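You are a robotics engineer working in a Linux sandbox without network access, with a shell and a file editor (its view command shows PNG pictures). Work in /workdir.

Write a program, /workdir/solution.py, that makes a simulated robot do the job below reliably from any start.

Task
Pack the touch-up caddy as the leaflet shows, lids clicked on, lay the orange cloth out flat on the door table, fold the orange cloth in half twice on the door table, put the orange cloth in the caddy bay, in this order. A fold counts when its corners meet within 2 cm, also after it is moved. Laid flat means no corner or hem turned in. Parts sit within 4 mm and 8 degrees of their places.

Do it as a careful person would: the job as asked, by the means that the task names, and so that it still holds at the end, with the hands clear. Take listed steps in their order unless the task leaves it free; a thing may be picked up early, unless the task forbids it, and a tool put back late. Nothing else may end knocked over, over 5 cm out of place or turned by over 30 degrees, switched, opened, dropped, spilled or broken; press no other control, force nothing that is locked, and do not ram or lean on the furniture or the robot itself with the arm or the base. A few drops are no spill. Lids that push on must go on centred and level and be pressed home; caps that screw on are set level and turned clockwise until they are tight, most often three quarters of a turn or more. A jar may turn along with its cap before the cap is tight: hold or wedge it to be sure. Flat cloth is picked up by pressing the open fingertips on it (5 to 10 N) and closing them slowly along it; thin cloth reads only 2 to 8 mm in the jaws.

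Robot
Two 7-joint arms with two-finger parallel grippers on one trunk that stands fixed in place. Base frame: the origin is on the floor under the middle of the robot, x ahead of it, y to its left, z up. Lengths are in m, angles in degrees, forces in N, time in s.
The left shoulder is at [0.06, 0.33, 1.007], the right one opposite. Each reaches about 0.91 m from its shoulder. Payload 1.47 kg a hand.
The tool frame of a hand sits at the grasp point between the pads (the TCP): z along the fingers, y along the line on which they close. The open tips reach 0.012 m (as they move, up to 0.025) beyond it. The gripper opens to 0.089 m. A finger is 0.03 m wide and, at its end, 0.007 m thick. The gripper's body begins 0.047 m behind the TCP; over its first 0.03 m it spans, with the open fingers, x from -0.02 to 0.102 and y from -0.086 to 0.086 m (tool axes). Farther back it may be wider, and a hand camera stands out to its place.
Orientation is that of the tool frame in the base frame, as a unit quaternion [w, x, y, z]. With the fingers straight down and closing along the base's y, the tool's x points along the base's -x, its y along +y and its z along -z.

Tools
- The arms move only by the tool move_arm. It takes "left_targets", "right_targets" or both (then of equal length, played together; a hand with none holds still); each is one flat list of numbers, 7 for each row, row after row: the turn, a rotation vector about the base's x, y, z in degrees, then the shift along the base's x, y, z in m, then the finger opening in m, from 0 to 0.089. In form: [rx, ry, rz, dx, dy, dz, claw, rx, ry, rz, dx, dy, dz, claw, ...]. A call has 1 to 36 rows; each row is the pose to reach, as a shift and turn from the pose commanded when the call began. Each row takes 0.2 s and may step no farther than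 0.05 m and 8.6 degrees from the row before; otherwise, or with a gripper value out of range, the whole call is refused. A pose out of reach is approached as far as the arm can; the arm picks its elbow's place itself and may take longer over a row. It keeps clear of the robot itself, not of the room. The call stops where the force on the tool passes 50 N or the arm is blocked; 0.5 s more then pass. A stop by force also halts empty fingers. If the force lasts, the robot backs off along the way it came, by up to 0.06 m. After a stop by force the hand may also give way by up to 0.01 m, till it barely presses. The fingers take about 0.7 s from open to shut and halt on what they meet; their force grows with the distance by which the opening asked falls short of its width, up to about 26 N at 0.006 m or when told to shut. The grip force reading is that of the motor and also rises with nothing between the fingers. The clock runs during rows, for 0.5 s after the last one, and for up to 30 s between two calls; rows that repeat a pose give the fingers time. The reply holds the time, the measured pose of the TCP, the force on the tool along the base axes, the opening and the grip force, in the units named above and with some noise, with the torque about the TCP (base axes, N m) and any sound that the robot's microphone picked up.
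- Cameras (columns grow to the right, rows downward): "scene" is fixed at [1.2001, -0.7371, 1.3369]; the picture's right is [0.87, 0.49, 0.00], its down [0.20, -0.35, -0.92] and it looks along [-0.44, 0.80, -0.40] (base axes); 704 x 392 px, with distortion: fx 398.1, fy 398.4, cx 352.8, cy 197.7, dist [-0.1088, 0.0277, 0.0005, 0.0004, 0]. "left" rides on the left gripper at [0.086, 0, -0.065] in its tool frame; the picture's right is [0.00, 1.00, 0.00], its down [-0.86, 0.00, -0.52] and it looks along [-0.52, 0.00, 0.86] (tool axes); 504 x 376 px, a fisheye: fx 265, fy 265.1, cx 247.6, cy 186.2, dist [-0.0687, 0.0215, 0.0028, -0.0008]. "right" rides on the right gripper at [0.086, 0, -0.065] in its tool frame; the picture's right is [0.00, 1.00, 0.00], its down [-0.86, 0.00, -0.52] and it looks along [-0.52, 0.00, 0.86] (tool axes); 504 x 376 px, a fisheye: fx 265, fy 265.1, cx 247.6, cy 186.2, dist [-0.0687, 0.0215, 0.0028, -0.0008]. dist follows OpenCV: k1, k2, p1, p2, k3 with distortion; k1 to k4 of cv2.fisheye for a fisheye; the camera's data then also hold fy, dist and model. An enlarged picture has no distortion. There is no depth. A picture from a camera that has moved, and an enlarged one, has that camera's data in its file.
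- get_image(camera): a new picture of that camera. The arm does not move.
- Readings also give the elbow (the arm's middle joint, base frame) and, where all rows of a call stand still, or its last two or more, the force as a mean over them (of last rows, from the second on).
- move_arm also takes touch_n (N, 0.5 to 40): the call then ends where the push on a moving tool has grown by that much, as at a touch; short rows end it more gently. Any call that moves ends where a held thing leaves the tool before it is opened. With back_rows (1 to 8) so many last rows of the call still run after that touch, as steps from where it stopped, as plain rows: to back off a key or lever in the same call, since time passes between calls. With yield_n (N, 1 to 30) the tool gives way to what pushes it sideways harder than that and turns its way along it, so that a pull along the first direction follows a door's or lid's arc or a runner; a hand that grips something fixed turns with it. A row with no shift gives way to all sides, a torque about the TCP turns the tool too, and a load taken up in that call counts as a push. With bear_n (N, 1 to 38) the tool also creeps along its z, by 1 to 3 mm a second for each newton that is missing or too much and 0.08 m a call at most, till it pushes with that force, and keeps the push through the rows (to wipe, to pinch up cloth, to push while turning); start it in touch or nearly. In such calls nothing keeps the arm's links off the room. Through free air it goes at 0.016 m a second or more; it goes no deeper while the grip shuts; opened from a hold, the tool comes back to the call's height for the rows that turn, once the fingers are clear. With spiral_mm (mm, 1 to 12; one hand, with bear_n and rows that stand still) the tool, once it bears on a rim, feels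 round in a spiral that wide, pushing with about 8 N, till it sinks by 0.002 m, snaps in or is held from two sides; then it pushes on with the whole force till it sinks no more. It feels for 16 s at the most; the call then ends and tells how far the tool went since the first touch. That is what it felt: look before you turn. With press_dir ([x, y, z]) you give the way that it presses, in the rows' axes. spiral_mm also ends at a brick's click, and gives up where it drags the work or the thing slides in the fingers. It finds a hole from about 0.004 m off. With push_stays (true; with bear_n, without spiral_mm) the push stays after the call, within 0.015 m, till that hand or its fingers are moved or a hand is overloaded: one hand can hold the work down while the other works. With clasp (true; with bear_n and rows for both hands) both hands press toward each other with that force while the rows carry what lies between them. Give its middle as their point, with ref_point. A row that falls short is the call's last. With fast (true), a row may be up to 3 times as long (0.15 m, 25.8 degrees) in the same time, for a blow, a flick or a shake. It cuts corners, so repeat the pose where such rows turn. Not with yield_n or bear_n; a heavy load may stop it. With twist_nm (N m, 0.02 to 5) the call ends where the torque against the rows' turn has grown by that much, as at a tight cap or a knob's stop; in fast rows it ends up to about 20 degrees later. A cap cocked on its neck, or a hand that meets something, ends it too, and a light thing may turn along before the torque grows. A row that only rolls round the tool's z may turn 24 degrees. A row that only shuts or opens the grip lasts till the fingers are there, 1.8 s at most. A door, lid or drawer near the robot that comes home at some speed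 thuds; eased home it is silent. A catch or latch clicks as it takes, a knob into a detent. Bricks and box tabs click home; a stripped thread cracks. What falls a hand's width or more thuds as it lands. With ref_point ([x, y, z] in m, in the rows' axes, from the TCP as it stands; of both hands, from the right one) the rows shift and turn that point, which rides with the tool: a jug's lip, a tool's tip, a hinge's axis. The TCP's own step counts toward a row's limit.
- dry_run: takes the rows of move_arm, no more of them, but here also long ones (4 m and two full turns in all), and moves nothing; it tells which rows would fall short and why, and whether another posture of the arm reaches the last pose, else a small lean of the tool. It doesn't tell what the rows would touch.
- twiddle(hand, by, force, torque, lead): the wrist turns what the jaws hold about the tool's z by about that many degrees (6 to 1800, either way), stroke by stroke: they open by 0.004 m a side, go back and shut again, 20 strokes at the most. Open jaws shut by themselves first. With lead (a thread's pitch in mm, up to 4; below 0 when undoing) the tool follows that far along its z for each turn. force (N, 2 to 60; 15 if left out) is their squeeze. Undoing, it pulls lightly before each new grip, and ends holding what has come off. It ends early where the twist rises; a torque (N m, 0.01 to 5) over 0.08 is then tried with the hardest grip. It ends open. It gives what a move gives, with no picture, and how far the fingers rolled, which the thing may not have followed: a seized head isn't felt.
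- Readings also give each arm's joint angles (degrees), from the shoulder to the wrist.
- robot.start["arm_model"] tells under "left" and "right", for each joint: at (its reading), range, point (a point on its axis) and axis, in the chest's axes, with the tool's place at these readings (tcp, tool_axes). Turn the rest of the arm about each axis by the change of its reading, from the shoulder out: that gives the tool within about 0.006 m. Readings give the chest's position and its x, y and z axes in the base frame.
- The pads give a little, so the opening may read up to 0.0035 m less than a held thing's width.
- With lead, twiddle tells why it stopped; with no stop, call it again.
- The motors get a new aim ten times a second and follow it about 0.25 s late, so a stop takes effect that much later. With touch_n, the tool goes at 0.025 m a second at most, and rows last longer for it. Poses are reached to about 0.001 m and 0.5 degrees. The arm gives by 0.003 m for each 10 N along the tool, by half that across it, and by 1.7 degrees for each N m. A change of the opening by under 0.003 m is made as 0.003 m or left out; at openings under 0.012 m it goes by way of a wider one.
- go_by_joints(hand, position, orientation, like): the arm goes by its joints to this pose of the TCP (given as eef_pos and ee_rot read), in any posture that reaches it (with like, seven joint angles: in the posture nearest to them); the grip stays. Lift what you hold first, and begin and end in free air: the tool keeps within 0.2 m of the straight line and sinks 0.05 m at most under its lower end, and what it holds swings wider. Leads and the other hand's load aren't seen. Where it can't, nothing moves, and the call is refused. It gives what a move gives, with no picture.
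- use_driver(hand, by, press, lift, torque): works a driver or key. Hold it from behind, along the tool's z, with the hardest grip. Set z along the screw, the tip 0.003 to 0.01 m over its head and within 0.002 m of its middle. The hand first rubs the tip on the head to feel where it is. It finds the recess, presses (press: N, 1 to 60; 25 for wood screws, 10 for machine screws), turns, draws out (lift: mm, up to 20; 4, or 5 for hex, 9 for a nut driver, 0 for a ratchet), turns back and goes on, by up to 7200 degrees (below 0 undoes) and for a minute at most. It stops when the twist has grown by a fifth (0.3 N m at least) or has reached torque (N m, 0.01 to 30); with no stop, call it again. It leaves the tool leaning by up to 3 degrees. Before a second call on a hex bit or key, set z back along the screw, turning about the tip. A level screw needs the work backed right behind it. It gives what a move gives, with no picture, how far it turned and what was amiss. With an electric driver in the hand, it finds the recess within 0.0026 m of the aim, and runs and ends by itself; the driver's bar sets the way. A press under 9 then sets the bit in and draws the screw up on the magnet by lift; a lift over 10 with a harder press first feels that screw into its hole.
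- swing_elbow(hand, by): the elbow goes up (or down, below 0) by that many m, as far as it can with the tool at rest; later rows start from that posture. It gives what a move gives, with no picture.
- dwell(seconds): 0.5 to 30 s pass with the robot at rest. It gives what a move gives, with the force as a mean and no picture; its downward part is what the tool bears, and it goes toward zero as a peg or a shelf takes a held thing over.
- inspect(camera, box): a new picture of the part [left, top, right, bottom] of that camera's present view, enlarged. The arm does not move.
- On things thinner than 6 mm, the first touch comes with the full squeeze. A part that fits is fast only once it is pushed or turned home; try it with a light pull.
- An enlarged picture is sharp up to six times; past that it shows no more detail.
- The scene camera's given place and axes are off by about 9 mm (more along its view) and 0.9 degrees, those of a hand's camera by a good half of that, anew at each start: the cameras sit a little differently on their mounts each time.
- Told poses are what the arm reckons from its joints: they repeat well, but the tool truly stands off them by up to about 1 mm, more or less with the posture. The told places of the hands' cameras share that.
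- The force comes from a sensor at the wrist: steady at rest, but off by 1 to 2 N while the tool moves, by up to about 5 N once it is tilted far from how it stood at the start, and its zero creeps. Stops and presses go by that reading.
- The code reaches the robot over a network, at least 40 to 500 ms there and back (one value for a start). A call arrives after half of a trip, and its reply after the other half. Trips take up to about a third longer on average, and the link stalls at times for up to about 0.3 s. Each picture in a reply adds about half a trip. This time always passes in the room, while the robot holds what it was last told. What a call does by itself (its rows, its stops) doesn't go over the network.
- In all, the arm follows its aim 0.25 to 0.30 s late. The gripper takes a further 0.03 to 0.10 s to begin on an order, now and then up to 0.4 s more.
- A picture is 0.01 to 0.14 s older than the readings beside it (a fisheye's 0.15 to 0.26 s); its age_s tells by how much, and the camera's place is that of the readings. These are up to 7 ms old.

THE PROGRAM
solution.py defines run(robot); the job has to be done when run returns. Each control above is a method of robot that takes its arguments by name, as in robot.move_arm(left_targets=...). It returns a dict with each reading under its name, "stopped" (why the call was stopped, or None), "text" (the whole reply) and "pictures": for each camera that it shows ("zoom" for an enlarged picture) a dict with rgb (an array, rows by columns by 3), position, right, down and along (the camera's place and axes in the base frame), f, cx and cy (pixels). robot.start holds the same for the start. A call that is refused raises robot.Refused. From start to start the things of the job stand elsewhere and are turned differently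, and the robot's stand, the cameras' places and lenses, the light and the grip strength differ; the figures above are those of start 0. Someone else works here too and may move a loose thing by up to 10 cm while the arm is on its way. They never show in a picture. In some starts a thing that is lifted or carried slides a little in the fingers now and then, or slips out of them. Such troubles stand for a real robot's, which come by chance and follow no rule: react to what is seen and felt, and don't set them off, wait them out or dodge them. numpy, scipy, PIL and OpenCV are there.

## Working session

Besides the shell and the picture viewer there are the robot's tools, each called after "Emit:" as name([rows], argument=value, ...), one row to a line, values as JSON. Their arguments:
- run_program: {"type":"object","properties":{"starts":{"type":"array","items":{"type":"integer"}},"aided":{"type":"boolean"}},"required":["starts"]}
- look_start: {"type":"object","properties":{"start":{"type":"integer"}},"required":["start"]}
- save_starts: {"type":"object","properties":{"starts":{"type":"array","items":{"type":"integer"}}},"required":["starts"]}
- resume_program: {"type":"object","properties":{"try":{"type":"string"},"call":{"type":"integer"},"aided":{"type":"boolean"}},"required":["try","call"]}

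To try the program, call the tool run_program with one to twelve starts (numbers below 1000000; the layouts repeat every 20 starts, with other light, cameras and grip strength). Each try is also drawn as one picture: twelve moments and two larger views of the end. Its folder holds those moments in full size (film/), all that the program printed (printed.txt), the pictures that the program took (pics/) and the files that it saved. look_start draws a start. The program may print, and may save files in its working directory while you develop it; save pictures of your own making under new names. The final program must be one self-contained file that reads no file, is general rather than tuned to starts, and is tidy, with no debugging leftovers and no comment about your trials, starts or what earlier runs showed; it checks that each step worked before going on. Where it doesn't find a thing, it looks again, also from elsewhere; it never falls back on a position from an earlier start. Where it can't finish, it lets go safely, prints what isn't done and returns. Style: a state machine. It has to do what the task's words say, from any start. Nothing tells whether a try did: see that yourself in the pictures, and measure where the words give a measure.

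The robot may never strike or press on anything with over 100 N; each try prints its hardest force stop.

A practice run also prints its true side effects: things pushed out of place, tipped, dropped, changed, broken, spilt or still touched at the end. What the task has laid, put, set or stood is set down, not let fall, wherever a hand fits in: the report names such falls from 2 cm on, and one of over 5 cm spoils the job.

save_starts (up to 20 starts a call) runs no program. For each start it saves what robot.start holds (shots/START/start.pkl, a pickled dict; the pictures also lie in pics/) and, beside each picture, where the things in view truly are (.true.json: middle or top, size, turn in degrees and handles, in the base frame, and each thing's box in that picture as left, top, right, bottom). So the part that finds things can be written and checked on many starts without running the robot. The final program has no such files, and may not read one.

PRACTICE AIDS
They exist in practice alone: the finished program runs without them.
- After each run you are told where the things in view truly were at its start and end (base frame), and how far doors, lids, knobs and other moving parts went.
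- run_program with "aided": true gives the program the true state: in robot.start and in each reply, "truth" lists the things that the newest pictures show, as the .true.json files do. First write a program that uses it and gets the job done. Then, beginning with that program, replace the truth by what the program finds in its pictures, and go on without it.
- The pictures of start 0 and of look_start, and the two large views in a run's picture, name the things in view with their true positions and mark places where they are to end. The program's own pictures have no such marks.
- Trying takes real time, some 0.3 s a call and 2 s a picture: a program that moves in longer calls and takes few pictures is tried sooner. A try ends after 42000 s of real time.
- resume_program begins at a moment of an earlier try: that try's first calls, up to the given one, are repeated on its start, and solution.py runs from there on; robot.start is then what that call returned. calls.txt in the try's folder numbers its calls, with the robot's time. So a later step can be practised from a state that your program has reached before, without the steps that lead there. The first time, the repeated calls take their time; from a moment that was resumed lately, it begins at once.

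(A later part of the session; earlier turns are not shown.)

Emit:
run_program(starts=[0,1,3,4,6,7,8,9,11,13,16,18], aided=true)

```text
start 0: the program ran to its end; ended at 298 s after 87 calls; force stops 0; side effects: none; picture: runs/013_start0/film.png
truly, at the start (base frame, m): white touch-up jar middle [0.47, 0.748, 0.906], turned 90.0 degrees; white wax stick middle [0.59, 0.68, 0.892], turned 90.0 degrees; sage touch-up jar middle [0.47, 0.612, 0.906], turned 90.0 degrees; sage wax stick middle [0.59, 0.748, 0.892], turned 90.0 degrees; walnut touch-up jar middle [0.47, 0.68, 0.906], turned 90.0 degrees; walnut wax stick middle [0.59, 0.612, 0.892], turned 90.0 degrees; stain marker middle [0.5, 0.646, 0.921], turned 90.0 degrees; jar lid middle [0.53, 0.612, 0.891], turned 90.0 degrees; jar lid middle [0.53, 0.68, 0.891], turned 90.0 degrees; jar lid middle [0.53, 0.748, 0.891], turned 90.0 degrees; orange cloth middle [0.712, 0.401, 0.9], its own corners [[0.725, 0.371, 0.881], [0.796, 0.436, 0.882], [0.734, 0.47, 0.916], [0.613, 0.295, 0.881]], 27% lying open; door table top [0.7, 0.5, 0.88], turned 90.0 degrees; caddy bay top [0.531, 0.68, 0.885], turned 90.0 degrees; leaflet middle [0.491, 0.071, 1.013], turned 90.0 degrees
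truly, at the end (base frame, m): white touch-up jar middle [0.47, 0.748, 0.906], turned 90.0 degrees; white wax stick middle [0.59, 0.68, 0.892], turned 90.0 degrees; sage touch-up jar middle [0.47, 0.612, 0.906], turned 90.0 degrees; sage wax stick middle [0.59, 0.748, 0.892], turned 90.0 degrees; walnut touch-up jar middle [0.47, 0.68, 0.906], turned 90.0 degrees; walnut wax stick middle [0.59, 0.612, 0.892], turned 90.0 degrees; stain marker middle [0.5, 0.646, 0.921], turned 90.0 degrees; jar lid middle [0.53, 0.612, 0.891], turned 90.0 degrees; jar lid middle [0.53, 0.68, 0.891], turned 90.0 degrees; jar lid middle [0.53, 0.748, 0.891], turned 90.0 degrees; orange cloth middle [0.549, 0.204, 0.894], its own corners [[0.601, 0.215, 0.898], [0.666, 0.176, 0.889], [0.609, 0.15, 0.881], [0.568, 0.219, 0.881]], 21% lying open; door table top [0.7, 0.5, 0.88], turned 90.0 degrees; teal t-shirt middle [0.556, -0.252, 0.918], its own corners (two of the hem, then the upper outer ends) [[0.637, -0.264, 0.882], [0.548, -0.279, 0.881], [0.537, -0.152, 0.881], [0.61, -0.328, 0.882]], the middle of its top edge [0.468, -0.192, 0.882], 16% lying open

start 1: the program ran to its end; ended at 237 s after 81 calls; force stops 0; side effects: none; picture: runs/013_start1/film.png
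truly, at the start (base frame, m): white touch-up jar middle [0.47, 0.748, 0.906], turned 90.0 degrees; white wax stick middle [0.59, 0.68, 0.892], turned 90.0 degrees; sage touch-up jar middle [0.47, 0.612, 0.906], turned 90.0 degrees; sage wax stick middle [0.62, 0.719, 0.892], turned -92.0 degrees; walnut touch-up jar middle [0.47, 0.68, 0.906], turned 90.0 degrees; walnut wax stick middle [0.59, 0.612, 0.892], turned 90.0 degrees; stain marker middle [0.5, 0.646, 0.921], turned 90.0 degrees; jar lid middle [0.53, 0.612, 0.891], turned 90.0 degrees; jar lid middle [0.53, 0.68, 0.891], turned 90.0 degrees; jar lid middle [0.53, 0.748, 0.891], turned 90.0 degrees; orange cloth middle [0.627, 0.358, 0.899], its own corners [[0.664, 0.319, 0.881], [0.696, 0.412, 0.881], [0.625, 0.419, 0.924], [0.555, 0.289, 0.892]], 20% lying open; door table top [0.7, 0.5, 0.88], turned 90.0 degrees; caddy bay top [0.53, 0.68, 0.885], turned 90.0 degrees; leaflet middle [0.534, 0.081, 1.013], turned 87.0 degrees; teal t-shirt middle [0.556, -0.252, 0.918], its own corners (two of the hem, then the upper outer ends) [[0.637, -0.264, 0.882], [0.548, -0.279, 0.881], [0.537, -0.152, 0.881], [0.61, -0.327, 0.882]], the middle of its top edge [0.468, -0.192, 0.882], 16% lying open
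truly, at the end (base frame, m): white touch-up jar middle [0.47, 0.748, 0.906], turned 90.0 degrees; white wax stick middle [0.59, 0.68, 0.892], turned 90.0 degrees; sage touch-up jar middle [0.47, 0.612, 0.906], turned 90.0 degrees; sage wax stick middle [0.62, 0.719, 0.892], turned -92.0 degrees; walnut touch-up jar middle [0.47, 0.68, 0.906], turned 90.0 degrees; walnut wax stick middle [0.59, 0.612, 0.892], turned 90.0 degrees; stain marker middle [0.5, 0.646, 0.921], turned 90.0 degrees; jar lid middle [0.53, 0.612, 0.891], turned 90.0 degrees; jar lid middle [0.53, 0.68, 0.891], turned 90.0 degrees; jar lid middle [0.53, 0.748, 0.891], turned 90.0 degrees; orange cloth middle [0.557, 0.209, 0.898], its own corners [[0.573, 0.139, 0.881], [0.583, 0.164, 0.881], [0.651, 0.125, 0.881], [0.651, 0.22, 0.885]], 22% lying open; door table top [0.7, 0.5, 0.88], turned 90.0 degrees; caddy bay top [0.53, 0.68, 0.885], turned 90.0 degrees; teal t-shirt middle [0.556, -0.252, 0.918], its own corners (two of the hem, then the upper outer ends) [[0.637, -0.264, 0.882], [0.548, -0.279, 0.881], [0.537, -0.152, 0.881], [0.61, -0.327, 0.882]], the middle of its top edge [0.468, -0.192, 0.882], 16% lying open

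start 3: the program ran to its end; ended at 231 s after 88 calls; force stops 0; side effects: none; picture: runs/013_start3/film.png
truly, at the start (base frame, m): white touch-up jar middle [0.47, 0.748, 0.906], turned 90.0 degrees; white wax stick middle [0.59, 0.68, 0.892], turned 90.0 degrees; sage touch-up jar middle [0.47, 0.612, 0.906], turned 90.0 degrees; sage wax stick middle [0.59, 0.748, 0.892], turned 90.0 degrees; walnut touch-up jar middle [0.47, 0.68, 0.906], turned 90.0 degrees; walnut wax stick middle [0.59, 0.612, 0.892], turned 90.0 degrees; stain marker middle [0.5, 0.646, 0.921], turned 90.0 degrees; jar lid middle [0.53, 0.612, 0.891], turned 90.0 degrees; jar lid middle [0.53, 0.68, 0.891], turned 90.0 degrees; jar lid middle [0.53, 0.748, 0.891], turned 90.0 degrees; orange cloth middle [0.733, 0.427, 0.899], its own corners [[0.759, 0.375, 0.881], [0.823, 0.455, 0.882], [0.754, 0.511, 0.887], [0.638, 0.309, 0.881]], 32% lying open; door table top [0.7, 0.5, 0.88], turned 90.0 degrees; caddy bay top [0.53, 0.68, 0.885], turned 90.0 degrees; leaflet middle [0.47, 0.07, 1.013], turned 90.0 degrees; teal t-shirt middle [0.556, -0.252, 0.918], its own corners (two of the hem, then the upper outer ends) [[0.637, -0.264, 0.882], [0.548, -0.279, 0.881], [0.537, -0.152, 0.881], [0.61, -0.327, 0.882]], the middle of its top edge [0.468, -0.192, 0.882], 16% lying open
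truly, at the end (base frame, m): white touch-up jar middle [0.47, 0.748, 0.906], turned 90.0 degrees; white wax stick middle [0.59, 0.68, 0.892], turned 90.0 degrees; sage touch-up jar middle [0.47, 0.612, 0.906], turned 90.0 degrees; sage wax stick middle [0.59, 0.748, 0.892], turned 90.0 degrees; walnut touch-up jar middle [0.47, 0.68, 0.906], turned 90.0 degrees; walnut wax stick middle [0.59, 0.612, 0.892], turned 90.0 degrees; stain marker middle [0.5, 0.646, 0.921], turned 90.0 degrees; jar lid middle [0.53, 0.612, 0.891], turned 90.0 degrees; jar lid middle [0.53, 0.68, 0.891], turned 90.0 degrees; jar lid middle [0.53, 0.748, 0.891], turned 90.0 degrees; orange cloth middle [0.582, 0.124, 0.887], its own corners [[0.713, 0.217, 0.881], [0.471, 0.195, 0.889], [0.446, 0.021, 0.881], [0.693, 0.012, 0.881]], 68% lying open; door table top [0.7, 0.5, 0.88], turned 90.0 degrees; caddy bay top [0.53, 0.68, 0.885], turned 90.0 degrees; teal t-shirt middle [0.556, -0.252, 0.918], its own corners (two of the hem, then the upper outer ends) [[0.637, -0.264, 0.882], [0.548, -0.279, 0.881], [0.537, -0.152, 0.881], [0.61, -0.327, 0.882]], the middle of its top edge [0.468, -0.192, 0.882], 16% lying open

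start 4: the program ran to its end; ended at 232 s after 82 calls; force stops 0; side effects: none; picture: runs/013_start4/film.png
truly, at the start (base frame, m): white touch-up jar middle [0.47, 0.748, 0.906], turned 90.0 degrees; white wax stick middle [0.59, 0.68, 0.892], turned 90.0 degrees; sage touch-up jar middle [0.47, 0.612, 0.906], turned 90.0 degrees; sage wax stick middle [0.613, 0.806, 0.887], turned -2.0 degrees; walnut touch-up jar middle [0.47, 0.68, 0.906], turned 90.0 degrees; walnut wax stick middle [0.59, 0.612, 0.892], turned 90.0 degrees; stain marker middle [0.5, 0.646, 0.921], turned 90.0 degrees; jar lid middle [0.53, 0.612, 0.891], turned 90.0 degrees; jar lid middle [0.53, 0.68, 0.891], turned 90.0 degrees; jar lid middle [0.53, 0.748, 0.891], turned 90.0 degrees; orange cloth middle [0.735, 0.378, 0.9], its own corners [[0.754, 0.342, 0.881], [0.822, 0.417, 0.881], [0.772, 0.451, 0.926], [0.63, 0.272, 0.881]], 28% lying open; door table top [0.7, 0.5, 0.88], turned 90.0 degrees; caddy bay top [0.53, 0.68, 0.885], turned 90.0 degrees; leaflet middle [0.508, 0.084, 1.013], turned 92.0 degrees; teal t-shirt middle [0.556, -0.252, 0.918], its own corners (two of the hem, then the upper outer ends) [[0.637, -0.264, 0.882], [0.548, -0.279, 0.881], [0.537, -0.152, 0.881], [0.61, -0.327, 0.882]], the middle of its top edge [0.468, -0.192, 0.882], 16% lying open
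truly, at the end (base frame, m): white touch-up jar middle [0.47, 0.748, 0.906], turned 90.0 degrees; white wax stick middle [0.59, 0.68, 0.892], turned 90.0 degrees; sage touch-up jar middle [0.47, 0.612, 0.906], turned 90.0 degrees; sage wax stick middle [0.613, 0.806, 0.887], turned -2.0 degrees; walnut touch-up jar middle [0.47, 0.68, 0.906], turned 90.0 degrees; walnut wax stick middle [0.59, 0.612, 0.892], turned 90.0 degrees; stain marker middle [0.5, 0.646, 0.921], turned 90.0 degrees; jar lid middle [0.53, 0.612, 0.891], turned 90.0 degrees; jar lid middle [0.53, 0.68, 0.891], turned 90.0 degrees; jar lid middle [0.53, 0.748, 0.891], turned 90.0 degrees; orange cloth middle [0.552, 0.224, 0.892], its own corners [[0.573, 0.165, 0.89], [0.637, 0.197, 0.892], [0.589, 0.21, 0.88], [0.595, 0.158, 0.885]], 27% lying open; door table top [0.7, 0.5, 0.88], turned 90.0 degrees; caddy bay top [0.53, 0.68, 0.885], turned 90.0 degrees; teal t-shirt middle [0.556, -0.252, 0.918], its own corners (two of the hem, then the upper outer ends) [[0.637, -0.264, 0.882], [0.548, -0.279, 0.881], [0.537, -0.152, 0.881], [0.61, -0.327, 0.882]], the middle of its top edge [0.468, -0.192, 0.882], 16% lying open

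start 6: the program ran to its end; ended at 260 s after 89 calls; force stops 0; side effects: none; picture: runs/013_start6/film.png
truly, at the start (base frame, m): white touch-up jar middle [0.47, 0.748, 0.906], turned 90.0 degrees; white wax stick middle [0.59, 0.68, 0.892], turned 90.0 degrees; sage touch-up jar middle [0.47, 0.612, 0.906], turned 90.0 degrees; sage wax stick middle [0.596, 0.738, 0.892], turned 16.0 degrees; walnut touch-up jar middle [0.47, 0.68, 0.906], turned 90.0 degrees; walnut wax stick middle [0.59, 0.612, 0.892], turned 90.0 degrees; stain marker middle [0.5, 0.646, 0.921], turned 90.0 degrees; jar lid middle [0.53, 0.612, 0.891], turned 90.0 degrees; jar lid middle [0.53, 0.68, 0.891], turned 90.0 degrees; jar lid middle [0.53, 0.748, 0.891], turned 90.0 degrees; orange cloth middle [0.634, 0.336, 0.903], its own corners [[0.667, 0.315, 0.881], [0.719, 0.392, 0.886], [0.654, 0.389, 0.92], [0.568, 0.207, 0.922]], 23% lying open; door table top [0.7, 0.5, 0.88], turned 90.0 degrees; caddy bay top [0.53, 0.68, 0.885], turned 90.0 degrees; leaflet middle [0.498, 0.08, 1.013], turned 93.0 degrees; touch-up caddy middle [0.57, 0.68, 0.892], turned 90.0 degrees
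truly, at the end (base frame, m): white touch-up jar middle [0.47, 0.748, 0.906], turned 90.0 degrees; white wax stick middle [0.59, 0.68, 0.892], turned 90.0 degrees; sage touch-up jar middle [0.47, 0.612, 0.906], turned 90.0 degrees; sage wax stick middle [0.596, 0.738, 0.892], turned 16.0 degrees; walnut touch-up jar middle [0.47, 0.68, 0.906], turned 90.0 degrees; walnut wax stick middle [0.59, 0.612, 0.892], turned 90.0 degrees; stain marker middle [0.5, 0.646, 0.921], turned 90.0 degrees; jar lid middle [0.53, 0.612, 0.891], turned 90.0 degrees; jar lid middle [0.53, 0.68, 0.891], turned 90.0 degrees; jar lid middle [0.53, 0.748, 0.891], turned 90.0 degrees; orange cloth middle [0.603, 0.122, 0.882], its own corners [[0.452, -0.03, 0.892], [0.753, -0.014, 0.883], [0.764, 0.251, 0.884], [0.487, 0.246, 0.883]], 94% lying open; door table top [0.7, 0.5, 0.88], turned 90.0 degrees; caddy bay top [0.53, 0.68, 0.885], turned 90.0 degrees; teal t-shirt middle [0.556, -0.252, 0.918], its own corners (two of the hem, then the upper outer ends) [[0.637, -0.264, 0.882], [0.548, -0.279, 0.881], [0.537, -0.152, 0.881], [0.61, -0.327, 0.882]], the middle of its top edge [0.468, -0.192, 0.882], 16% lying open

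start 7: the program ran to its end; ended at 253 s after 87 calls; force stops 0; side effects: none; picture: runs/013_start7/film.png
truly, at the start (base frame, m): white touch-up jar middle [0.47, 0.748, 0.906], turned 90.0 degrees; white wax stick middle [0.59, 0.68, 0.892], turned 90.0 degrees; sage touch-up jar middle [0.47, 0.612, 0.906], turned 90.0 degrees; sage wax stick middle [0.59, 0.748, 0.892], turned 90.0 degrees; walnut touch-up jar middle [0.47, 0.68, 0.906], turned 90.0 degrees; walnut wax stick middle [0.59, 0.612, 0.892], turned 90.0 degrees; stain marker middle [0.5, 0.646, 0.921], turned 90.0 degrees; jar lid middle [0.53, 0.612, 0.891], turned 90.0 degrees; jar lid middle [0.53, 0.68, 0.891], turned 90.0 degrees; jar lid middle [0.53, 0.748, 0.891], turned 90.0 degrees; orange cloth middle [0.669, 0.398, 0.899], its own corners [[0.693, 0.358, 0.881], [0.752, 0.44, 0.881], [0.693, 0.476, 0.904], [0.582, 0.29, 0.913]], 29% lying open; door table top [0.7, 0.5, 0.88], turned 90.0 degrees; caddy bay top [0.53, 0.68, 0.885], turned 90.0 degrees; leaflet middle [0.487, 0.085, 1.013], turned 88.0 degrees; touch-up caddy middle [0.57, 0.68, 0.892], turned 90.0 degrees
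truly, at the end (base frame, m): white touch-up jar middle [0.47, 0.748, 0.906], turned 90.0 degrees; white wax stick middle [0.59, 0.68, 0.892], turned 90.0 degrees; sage touch-up jar middle [0.47, 0.612, 0.906], turned 90.0 degrees; sage wax stick middle [0.59, 0.748, 0.892], turned 90.0 degrees; walnut touch-up jar middle [0.47, 0.68, 0.906], turned 90.0 degrees; walnut wax stick middle [0.59, 0.612, 0.892], turned 90.0 degrees; stain marker middle [0.5, 0.646, 0.921], turned 90.0 degrees; jar lid middle [0.53, 0.612, 0.891], turned 90.0 degrees; jar lid middle [0.53, 0.68, 0.891], turned 90.0 degrees; jar lid middle [0.53, 0.748, 0.891], turned 90.0 degrees; orange cloth middle [0.607, 0.198, 0.887], its own corners [[0.729, 0.101, 0.894], [0.727, 0.096, 0.882], [0.597, 0.165, 0.881], [0.513, 0.236, 0.889]], 39% lying open; door table top [0.7, 0.5, 0.88], turned 90.0 degrees; caddy bay top [0.53, 0.68, 0.885], turned 90.0 degrees; teal t-shirt middle [0.556, -0.252, 0.918], its own corners (two of the hem, then the upper outer ends) [[0.637, -0.264, 0.882], [0.548, -0.279, 0.881], [0.537, -0.152, 0.881], [0.61, -0.327, 0.882]], the middle of its top edge [0.468, -0.192, 0.882], 16% lying open

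start 8: the program ran to its end; ended at 275 s after 102 calls; force stops 0; side effects: none; picture: runs/013_start8/film.png
truly, at the start (base frame, m): white touch-up jar middle [0.47, 0.748, 0.906], turned 90.0 degrees; white wax stick middle [0.59, 0.68, 0.892], turned 90.0 degrees; sage touch-up jar middle [0.47, 0.612, 0.906], turned 90.0 degrees; sage wax stick middle [0.602, 0.749, 0.892], turned -152.0 degrees; walnut touch-up jar middle [0.47, 0.68, 0.906], turned 90.0 degrees; walnut wax stick middle [0.59, 0.612, 0.892], turned 90.0 degrees; stain marker middle [0.5, 0.646, 0.921], turned 90.0 degrees; jar lid middle [0.53, 0.612, 0.891], turned 90.0 degrees; jar lid middle [0.53, 0.68, 0.891], turned 90.0 degrees; jar lid middle [0.53, 0.748, 0.891], turned 90.0 degrees; orange cloth middle [0.641, 0.341, 0.902], its own corners [[0.662, 0.318, 0.881], [0.718, 0.388, 0.882], [0.66, 0.405, 0.929], [0.576, 0.234, 0.9]], 24% lying open; door table top [0.7, 0.5, 0.88], turned 90.0 degrees; caddy bay top [0.531, 0.68, 0.885], turned 90.0 degrees; leaflet middle [0.488, 0.073, 1.013], turned 90.0 degrees; touch-up caddy middle [0.57, 0.68, 0.892], turned 90.0 degrees
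truly, at the end (base frame, m): white touch-up jar middle [0.47, 0.748, 0.906], turned 90.0 degrees; white wax stick middle [0.59, 0.68, 0.892], turned 90.0 degrees; sage touch-up jar middle [0.47, 0.612, 0.906], turned 90.0 degrees; sage wax stick middle [0.602, 0.749, 0.892], turned -152.0 degrees; walnut touch-up jar middle [0.47, 0.68, 0.906], turned 90.0 degrees; walnut wax stick middle [0.59, 0.612, 0.892], turned 90.0 degrees; stain marker middle [0.5, 0.646, 0.921], turned 90.0 degrees; jar lid middle [0.53, 0.612, 0.891], turned 90.0 degrees; jar lid middle [0.53, 0.68, 0.891], turned 90.0 degrees; jar lid middle [0.53, 0.748, 0.891], turned 90.0 degrees; orange cloth middle [0.543, 0.218, 0.896], its own corners [[0.631, 0.173, 0.881], [0.578, 0.141, 0.914], [0.571, 0.143, 0.905], [0.586, 0.221, 0.88]], 24% lying open; door table top [0.7, 0.5, 0.88], turned 90.0 degrees; caddy bay top [0.531, 0.68, 0.885], turned 90.0 degrees; teal t-shirt middle [0.556, -0.252, 0.918], its own corners (two of the hem, then the upper outer ends) [[0.637, -0.264, 0.882], [0.548, -0.279, 0.881], [0.537, -0.152, 0.881], [0.61, -0.328, 0.882]], the middle of its top edge [0.468, -0.192, 0.882], 16% lying open

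start 9: the program ran to its end; ended at 265 s after 89 calls; force stops 0; side effects: none; picture: runs/013_start9/film.png
truly, at the start (base frame, m): white touch-up jar middle [0.47, 0.648, 0.906], turned 90.0 degrees; white wax stick middle [0.59, 0.58, 0.892], turned 90.0 degrees; sage touch-up jar middle [0.47, 0.512, 0.906], turned 90.0 degrees; sage wax stick middle [0.59, 0.648, 0.892], turned 90.0 degrees; walnut touch-up jar middle [0.47, 0.58, 0.906], turned 90.0 degrees; walnut wax stick middle [0.59, 0.512, 0.892], turned 90.0 degrees; stain marker middle [0.5, 0.546, 0.921], turned 90.0 degrees; jar lid middle [0.53, 0.512, 0.891], turned 90.0 degrees; jar lid middle [0.53, 0.58, 0.891], turned 90.0 degrees; jar lid middle [0.53, 0.648, 0.891], turned 90.0 degrees; orange cloth middle [0.695, 0.285, 0.899], its own corners [[0.718, 0.25, 0.881], [0.773, 0.331, 0.889], [0.709, 0.373, 0.901], [0.618, 0.168, 0.908]], 32% lying open; door table top [0.7, 0.4, 0.88], turned 90.0 degrees; caddy bay top [0.53, 0.58, 0.885], turned 90.0 degrees; leaflet middle [0.537, -0.015, 1.013], turned 92.0 degrees; touch-up caddy middle [0.57, 0.58, 0.892], turned 90.0 degrees
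truly, at the end (base frame, m): white touch-up jar middle [0.47, 0.648, 0.906], turned 90.0 degrees; white wax stick middle [0.59, 0.58, 0.892], turned 90.0 degrees; sage touch-up jar middle [0.47, 0.512, 0.906], turned 90.0 degrees; sage wax stick middle [0.59, 0.648, 0.892], turned 90.0 degrees; walnut touch-up jar middle [0.47, 0.58, 0.906], turned 90.0 degrees; walnut wax stick middle [0.59, 0.512, 0.892], turned 90.0 degrees; stain marker middle [0.5, 0.546, 0.921], turned 90.0 degrees; jar lid middle [0.53, 0.512, 0.891], turned 90.0 degrees; jar lid middle [0.53, 0.58, 0.891], turned 90.0 degrees; jar lid middle [0.53, 0.648, 0.891], turned 90.0 degrees; orange cloth middle [0.544, 0.124, 0.896], its own corners [[0.588, 0.072, 0.881], [0.568, 0.061, 0.881], [0.664, 0.121, 0.881], [0.54, 0.07, 0.882]], 22% lying open; door table top [0.7, 0.4, 0.88], turned 90.0 degrees; caddy bay top [0.53, 0.58, 0.885], turned 90.0 degrees; teal t-shirt middle [0.556, -0.352, 0.918], its own corners (two of the hem, then the upper outer ends) [[0.637, -0.364, 0.882], [0.548, -0.379, 0.881], [0.537, -0.252, 0.881], [0.61, -0.427, 0.882]], the middle of its top edge [0.468, -0.292, 0.882], 16% lying open

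start 11: the program ran to its end; ended at 261 s after 94 calls; force stops 0; side effects: none; picture: runs/013_start11/film.png
truly, at the start (base frame, m): white touch-up jar middle [0.47, 0.648, 0.906], turned 90.0 degrees; white wax stick middle [0.59, 0.58, 0.892], turned 90.0 degrees; sage touch-up jar middle [0.47, 0.512, 0.906], turned 90.0 degrees; sage wax stick middle [0.62, 0.718, 0.887], turned 151.0 degrees; walnut touch-up jar middle [0.47, 0.58, 0.906], turned 90.0 degrees; walnut wax stick middle [0.59, 0.512, 0.892], turned 90.0 degrees; stain marker middle [0.5, 0.546, 0.921], turned 90.0 degrees; jar lid middle [0.53, 0.512, 0.891], turned 90.0 degrees; jar lid middle [0.53, 0.58, 0.891], turned 90.0 degrees; jar lid middle [0.53, 0.648, 0.891], turned 90.0 degrees; orange cloth middle [0.691, 0.309, 0.901], its own corners [[0.722, 0.27, 0.881], [0.77, 0.352, 0.881], [0.7, 0.385, 0.92], [0.613, 0.186, 0.88]], 31% lying open; door table top [0.7, 0.4, 0.88], turned 90.0 degrees; caddy bay top [0.531, 0.58, 0.885], turned 90.0 degrees; leaflet middle [0.538, -0.017, 1.013], turned 82.0 degrees
truly, at the end (base frame, m): white touch-up jar middle [0.47, 0.648, 0.906], turned 90.0 degrees; white wax stick middle [0.59, 0.58, 0.892], turned 90.0 degrees; sage touch-up jar middle [0.47, 0.512, 0.906], turned 90.0 degrees; sage wax stick middle [0.62, 0.718, 0.887], turned 151.0 degrees; walnut touch-up jar middle [0.47, 0.58, 0.906], turned 90.0 degrees; walnut wax stick middle [0.59, 0.512, 0.892], turned 90.0 degrees; stain marker middle [0.5, 0.546, 0.921], turned 90.0 degrees; jar lid middle [0.53, 0.512, 0.891], turned 90.0 degrees; jar lid middle [0.53, 0.58, 0.891], turned 90.0 degrees; jar lid middle [0.53, 0.648, 0.891],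 turned 90.0 degrees; orange cloth middle [0.527, 0.121, 0.894], its own corners [[0.555, 0.036, 0.881], [0.604, 0.068, 0.888], [0.579, 0.079, 0.881], [0.542, 0.069, 0.88]], 21% lying open; door table top [0.7, 0.4, 0.88], turned 90.0 degrees; caddy bay top [0.531, 0.58, 0.885], turned 90.0 degrees; teal t-shirt middle [0.556, -0.352, 0.918], its own corners (two of the hem, then the upper outer ends) [[0.637, -0.364, 0.882], [0.548, -0.379, 0.881], [0.537, -0.252, 0.881], [0.61, -0.428, 0.882]], the middle of its top edge [0.468, -0.292, 0.882], 16% lying open

start 13: the program ran to its end; ended at 229 s after 77 calls; force stops 0; side effects: none; picture: runs/013_start13/film.png
truly, at the start (base frame, m): white touch-up jar middle [0.47, 0.748, 0.906], turned 90.0 degrees; white wax stick middle [0.59, 0.68, 0.892], turned 90.0 degrees; sage touch-up jar middle [0.47, 0.612, 0.906], turned 90.0 degrees; sage wax stick middle [0.59, 0.748, 0.892], turned 90.0 degrees; walnut touch-up jar middle [0.47, 0.68, 0.906], turned 90.0 degrees; walnut wax stick middle [0.59, 0.612, 0.892], turned 90.0 degrees; stain marker middle [0.5, 0.646, 0.921], turned 90.0 degrees; jar lid middle [0.53, 0.612, 0.891], turned 90.0 degrees; jar lid middle [0.53, 0.68, 0.891], turned 90.0 degrees; jar lid middle [0.53, 0.748, 0.891], turned 90.0 degrees; orange cloth middle [0.705, 0.364, 0.902], its own corners [[0.716, 0.343, 0.881], [0.762, 0.437, 0.905], [0.717, 0.443, 0.922], [0.633, 0.257, 0.881]], 28% lying open; door table top [0.7, 0.5, 0.88], turned 90.0 degrees; caddy bay top [0.53, 0.68, 0.885], turned 90.0 degrees; leaflet middle [0.485, 0.074, 1.013], turned 91.0 degrees; teal t-shirt middle [0.556, -0.252, 0.918], its own corners (two of the hem, then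 the upper outer ends) [[0.637, -0.264, 0.882], [0.548, -0.279, 0.881], [0.537, -0.152, 0.881], [0.61, -0.327, 0.882]], the middle of its top edge [0.468, -0.192, 0.882], 16% lying open; touch-up caddy middle [0.57, 0.68, 0.892], turned 90.0 degrees
truly, at the end (base frame, m): white touch-up jar middle [0.47, 0.748, 0.906], turned 90.0 degrees; white wax stick middle [0.59, 0.68, 0.892], turned 90.0 degrees; sage touch-up jar middle [0.47, 0.612, 0.906], turned 90.0 degrees; sage wax stick middle [0.59, 0.748, 0.892], turned 90.0 degrees; walnut touch-up jar middle [0.47, 0.68, 0.906], turned 90.0 degrees; walnut wax stick middle [0.59, 0.612, 0.892], turned 90.0 degrees; stain marker middle [0.5, 0.646, 0.921], turned 90.0 degrees; jar lid middle [0.53, 0.612, 0.891], turned 90.0 degrees; jar lid middle [0.53, 0.68, 0.891], turned 90.0 degrees; jar lid middle [0.53, 0.748, 0.891], turned 90.0 degrees; orange cloth middle [0.555, 0.217, 0.899], its own corners [[0.58, 0.154, 0.881], [0.573, 0.155, 0.889], [0.684, 0.221, 0.883], [0.633, 0.253, 0.881]], 24% lying open; door table top [0.7, 0.5, 0.88], turned 90.0 degrees; caddy bay top [0.53, 0.68, 0.885], turned 90.0 degrees; teal t-shirt middle [0.556, -0.252, 0.918], its own corners (two of the hem, then the upper outer ends) [[0.637, -0.264, 0.882], [0.548, -0.279, 0.881], [0.537, -0.152, 0.881], [0.61, -0.327, 0.882]], the middle of its top edge [0.468, -0.192, 0.882], 16% lying open

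start 16: the program ran to its end; ended at 281 s after 89 calls; force stops 0; side effects: none; picture: runs/013_start16/film.png
truly, at the start (base frame, m): white touch-up jar middle [0.47, 0.748, 0.906], turned 90.0 degrees; white wax stick middle [0.59, 0.68, 0.892], turned 90.0 degrees; sage touch-up jar middle [0.47, 0.612, 0.906], turned 90.0 degrees; sage wax stick middle [0.616, 0.814, 0.887], turned 158.0 degrees; walnut touch-up jar middle [0.47, 0.68, 0.906], turned 90.0 degrees; walnut wax stick middle [0.59, 0.612, 0.892], turned 90.0 degrees; stain marker middle [0.5, 0.646, 0.921], turned 90.0 degrees; jar lid middle [0.53, 0.612, 0.891], turned 90.0 degrees; jar lid middle [0.53, 0.68, 0.891], turned 90.0 degrees; jar lid middle [0.53, 0.748, 0.891], turned 90.0 degrees; orange cloth middle [0.604, 0.365, 0.9], its own corners [[0.634, 0.331, 0.881], [0.678, 0.399, 0.894], [0.617, 0.445, 0.909], [0.571, 0.348, 0.934]], 21% lying open; door table top [0.7, 0.5, 0.88], turned 90.0 degrees; caddy bay top [0.531, 0.68, 0.885], turned 90.0 degrees; leaflet middle [0.51, 0.081, 1.013], turned 83.0 degrees; touch-up caddy middle [0.57, 0.68, 0.892], turned 90.0 degrees; teal t-shirt middle [0.556, -0.252, 0.918], its own corners (two of the hem, then the upper outer ends) [[0.637, -0.264, 0.882], [0.548, -0.279, 0.881], [0.537, -0.152, 0.881], [0.61, -0.328, 0.882]], the middle of its top edge [0.468, -0.192, 0.882], 16% lying open
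truly, at the end (base frame, m): white touch-up jar middle [0.47, 0.748, 0.906], turned 90.0 degrees; white wax stick middle [0.59, 0.68, 0.892], turned 90.0 degrees; sage touch-up jar middle [0.47, 0.612, 0.906], turned 90.0 degrees; sage wax stick middle [0.616, 0.814, 0.887], turned 158.0 degrees; walnut touch-up jar middle [0.47, 0.68, 0.906], turned 90.0 degrees; walnut wax stick middle [0.59, 0.612, 0.892], turned 90.0 degrees; stain marker middle [0.5, 0.646, 0.921], turned 90.0 degrees; jar lid middle [0.53, 0.612, 0.891], turned 90.0 degrees; jar lid middle [0.53, 0.68, 0.891], turned 90.0 degrees; jar lid middle [0.53, 0.748, 0.891], turned 90.0 degrees; orange cloth middle [0.671, 0.112, 0.884], its own corners [[0.477, 0.216, 0.882], [0.747, 0.219, 0.888], [0.722, -0.053, 0.903], [0.778, 0.193, 0.888]], 46% lying open; door table top [0.7, 0.5, 0.88], turned 90.0 degrees; caddy bay top [0.531, 0.68, 0.885], turned 90.0 degrees; teal t-shirt middle [0.556, -0.252, 0.918], its own corners (two of the hem, then the upper outer ends) [[0.637, -0.264, 0.882], [0.548, -0.279, 0.881], [0.537, -0.152, 0.881], [0.61, -0.328, 0.882]], the middle of its top edge [0.468, -0.192, 0.882], 16% lying open

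start 18: the program ran to its end; ended at 255 s after 92 calls; force stops 0; side effects: none; picture: runs/013_start18/film.png
truly, at the start (base frame, m): white touch-up jar middle [0.47, 0.748, 0.906], turned 90.0 degrees; white wax stick middle [0.59, 0.68, 0.892], turned 90.0 degrees; sage touch-up jar middle [0.47, 0.612, 0.906], turned 90.0 degrees; sage wax stick middle [0.59, 0.748, 0.892], turned 90.0 degrees; walnut touch-up jar middle [0.47, 0.68, 0.906], turned 90.0 degrees; walnut wax stick middle [0.59, 0.612, 0.892], turned 90.0 degrees; stain marker middle [0.5, 0.646, 0.921], turned 90.0 degrees; jar lid middle [0.53, 0.612, 0.891], turned 90.0 degrees; jar lid middle [0.53, 0.68, 0.891], turned 90.0 degrees; jar lid middle [0.53, 0.748, 0.891], turned 90.0 degrees; orange cloth middle [0.625, 0.361, 0.899], its own corners [[0.645, 0.331, 0.881], [0.704, 0.403, 0.881], [0.65, 0.435, 0.913], [0.544, 0.243, 0.884]], 28% lying open; door table top [0.7, 0.5, 0.88], turned 90.0 degrees; caddy bay top [0.53, 0.68, 0.885], turned 90.0 degrees; leaflet middle [0.502, 0.077, 1.013], turned 88.0 degrees; teal t-shirt middle [0.556, -0.252, 0.918], its own corners (two of the hem, then the upper outer ends) [[0.637, -0.264, 0.882], [0.548, -0.279, 0.881], [0.537, -0.152, 0.881], [0.61, -0.327, 0.882]], the middle of its top edge [0.468, -0.192, 0.882], 16% lying open; touch-up caddy middle [0.57, 0.68, 0.892], turned 90.0 degrees
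truly, at the end (base frame, m): white touch-up jar middle [0.47, 0.748, 0.906], turned 90.0 degrees; white wax stick middle [0.59, 0.68, 0.892], turned 90.0 degrees; sage touch-up jar middle [0.47, 0.612, 0.906], turned 90.0 degrees; sage wax stick middle [0.59, 0.748, 0.892], turned 90.0 degrees; walnut touch-up jar middle [0.47, 0.68, 0.906], turned 90.0 degrees; walnut wax stick middle [0.59, 0.612, 0.892], turned 90.0 degrees; stain marker middle [0.5, 0.646, 0.921], turned 90.0 degrees; jar lid middle [0.53, 0.612, 0.891], turned 90.0 degrees; jar lid middle [0.53, 0.68, 0.891], turned 90.0 degrees; jar lid middle [0.53, 0.748, 0.891], turned 90.0 degrees; orange cloth middle [0.586, 0.081, 0.882], its own corners [[0.421, 0.221, 0.881], [0.724, 0.228, 0.891], [0.741, -0.003, 0.886], [0.478, -0.068, 0.884]], 86% lying open; door table top [0.7, 0.5, 0.88], turned 90.0 degrees; caddy bay top [0.53, 0.68, 0.885], turned 90.0 degrees; teal t-shirt middle [0.556, -0.252, 0.918], its own corners (two of the hem, then the upper outer ends) [[0.637, -0.264, 0.882], [0.548, -0.279, 0.881], [0.537, -0.152, 0.881], [0.61, -0.327, 0.882]], the middle of its top edge [0.468, -0.192, 0.882], 16% lying open
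```

```bash
cd /workdir; cat > dev/rows.py <<'E'
import sys,glob
from PIL import Image
run=sys.argv[1]; w=int(sys.argv[2]); sel=sys.argv[3]; starts=sys.argv[4:]
rows=[eval('sorted(glob.glob("runs/%s_start%s/see*.png"))[%s]'%(run,s,sel)) for s in starts]
h=int(w*480/560); W=Image.new('RGB',(w*max(map(len,rows)),h*len(rows)))
for i,r in enumerate(rows):
    for j,f in enumerate(r): W.paste(Image.open(f).convert('RGB').resize((w,h),Image.LANCZOS),(j*w,i*h))
W.save('tmp/z.png')
E
python3 dev/rows.py 013 220 1: 0 1 3 4 6 7; for s in 0 1 3 4 6 7 8 9 11 13 16 18; do echo "== $s: $(grep SEE runs/013_start$s/log.txt | awk '{print $3"("$7")"}' | tr '\n' ' ')"; done
```

```text
== 0: heap(0.28) single(0.37) single(0.82) single(0.80) square(0.74) square(0.98) fold1(0.50) fold2(0.29) shift(0.21) 
== 1: heap(0.20) single(0.37) single(0.38) hem(0.78) square(0.95) fold1(0.50) fold2(0.29) shift(0.21) 
== 3: heap(0.32) single(0.52) diagonal(0.48) hem(0.88) square(0.81) square(0.81) square(0.80) square(0.77) square(0.70) 
== 4: heap(0.28) single(0.47) diagonal(0.52) hem(0.94) square(0.99) fold1(0.51) fold2(0.29) shift(0.28) 
== 6: heap(0.22) single(0.25) single(0.32) single(0.53) diagonal(0.52) hem(0.95) square(0.96) square(0.97) square(0.96) 
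== 7: heap(0.29) single(0.38) hem(0.56) single(0.44) diagonal(0.53) hem(0.98) fold1(0.50) fold2(0.50) shift(0.40) 
== 8: heap(0.25) single(0.30) single(0.31) single(0.32) single(0.31) diagonal(0.43) hem(0.92) square(0.98) fold1(0.51) fold2(0.22) shift(0.25) 
== 9: heap(0.32) single(0.26) single(0.46) single(0.44) diagonal(0.53) hem(0.98) fold1(0.51) fold2(0.20) shift(0.22) 
== 11: heap(0.31) single(0.21) single(0.52) diagonal(0.62) hem(0.98) square(0.98) fold1(0.50) fold2(0.26) shift(0.20) 
== 13: heap(0.27) single(0.53) hem(0.82) square(1.00) fold1(0.52) fold2(0.30) shift(0.22) 
== 16: heap(0.20) single(0.35) single(0.50) hem(0.47) single(0.38) single(0.39) single(0.48) diagonal(0.44) hem(0.46) 
== 18: heap(0.27) single(0.34) single(0.35) single(0.62) diagonal(0.50) hem(0.86) square(0.86) square(0.84) square(0.89) 
```

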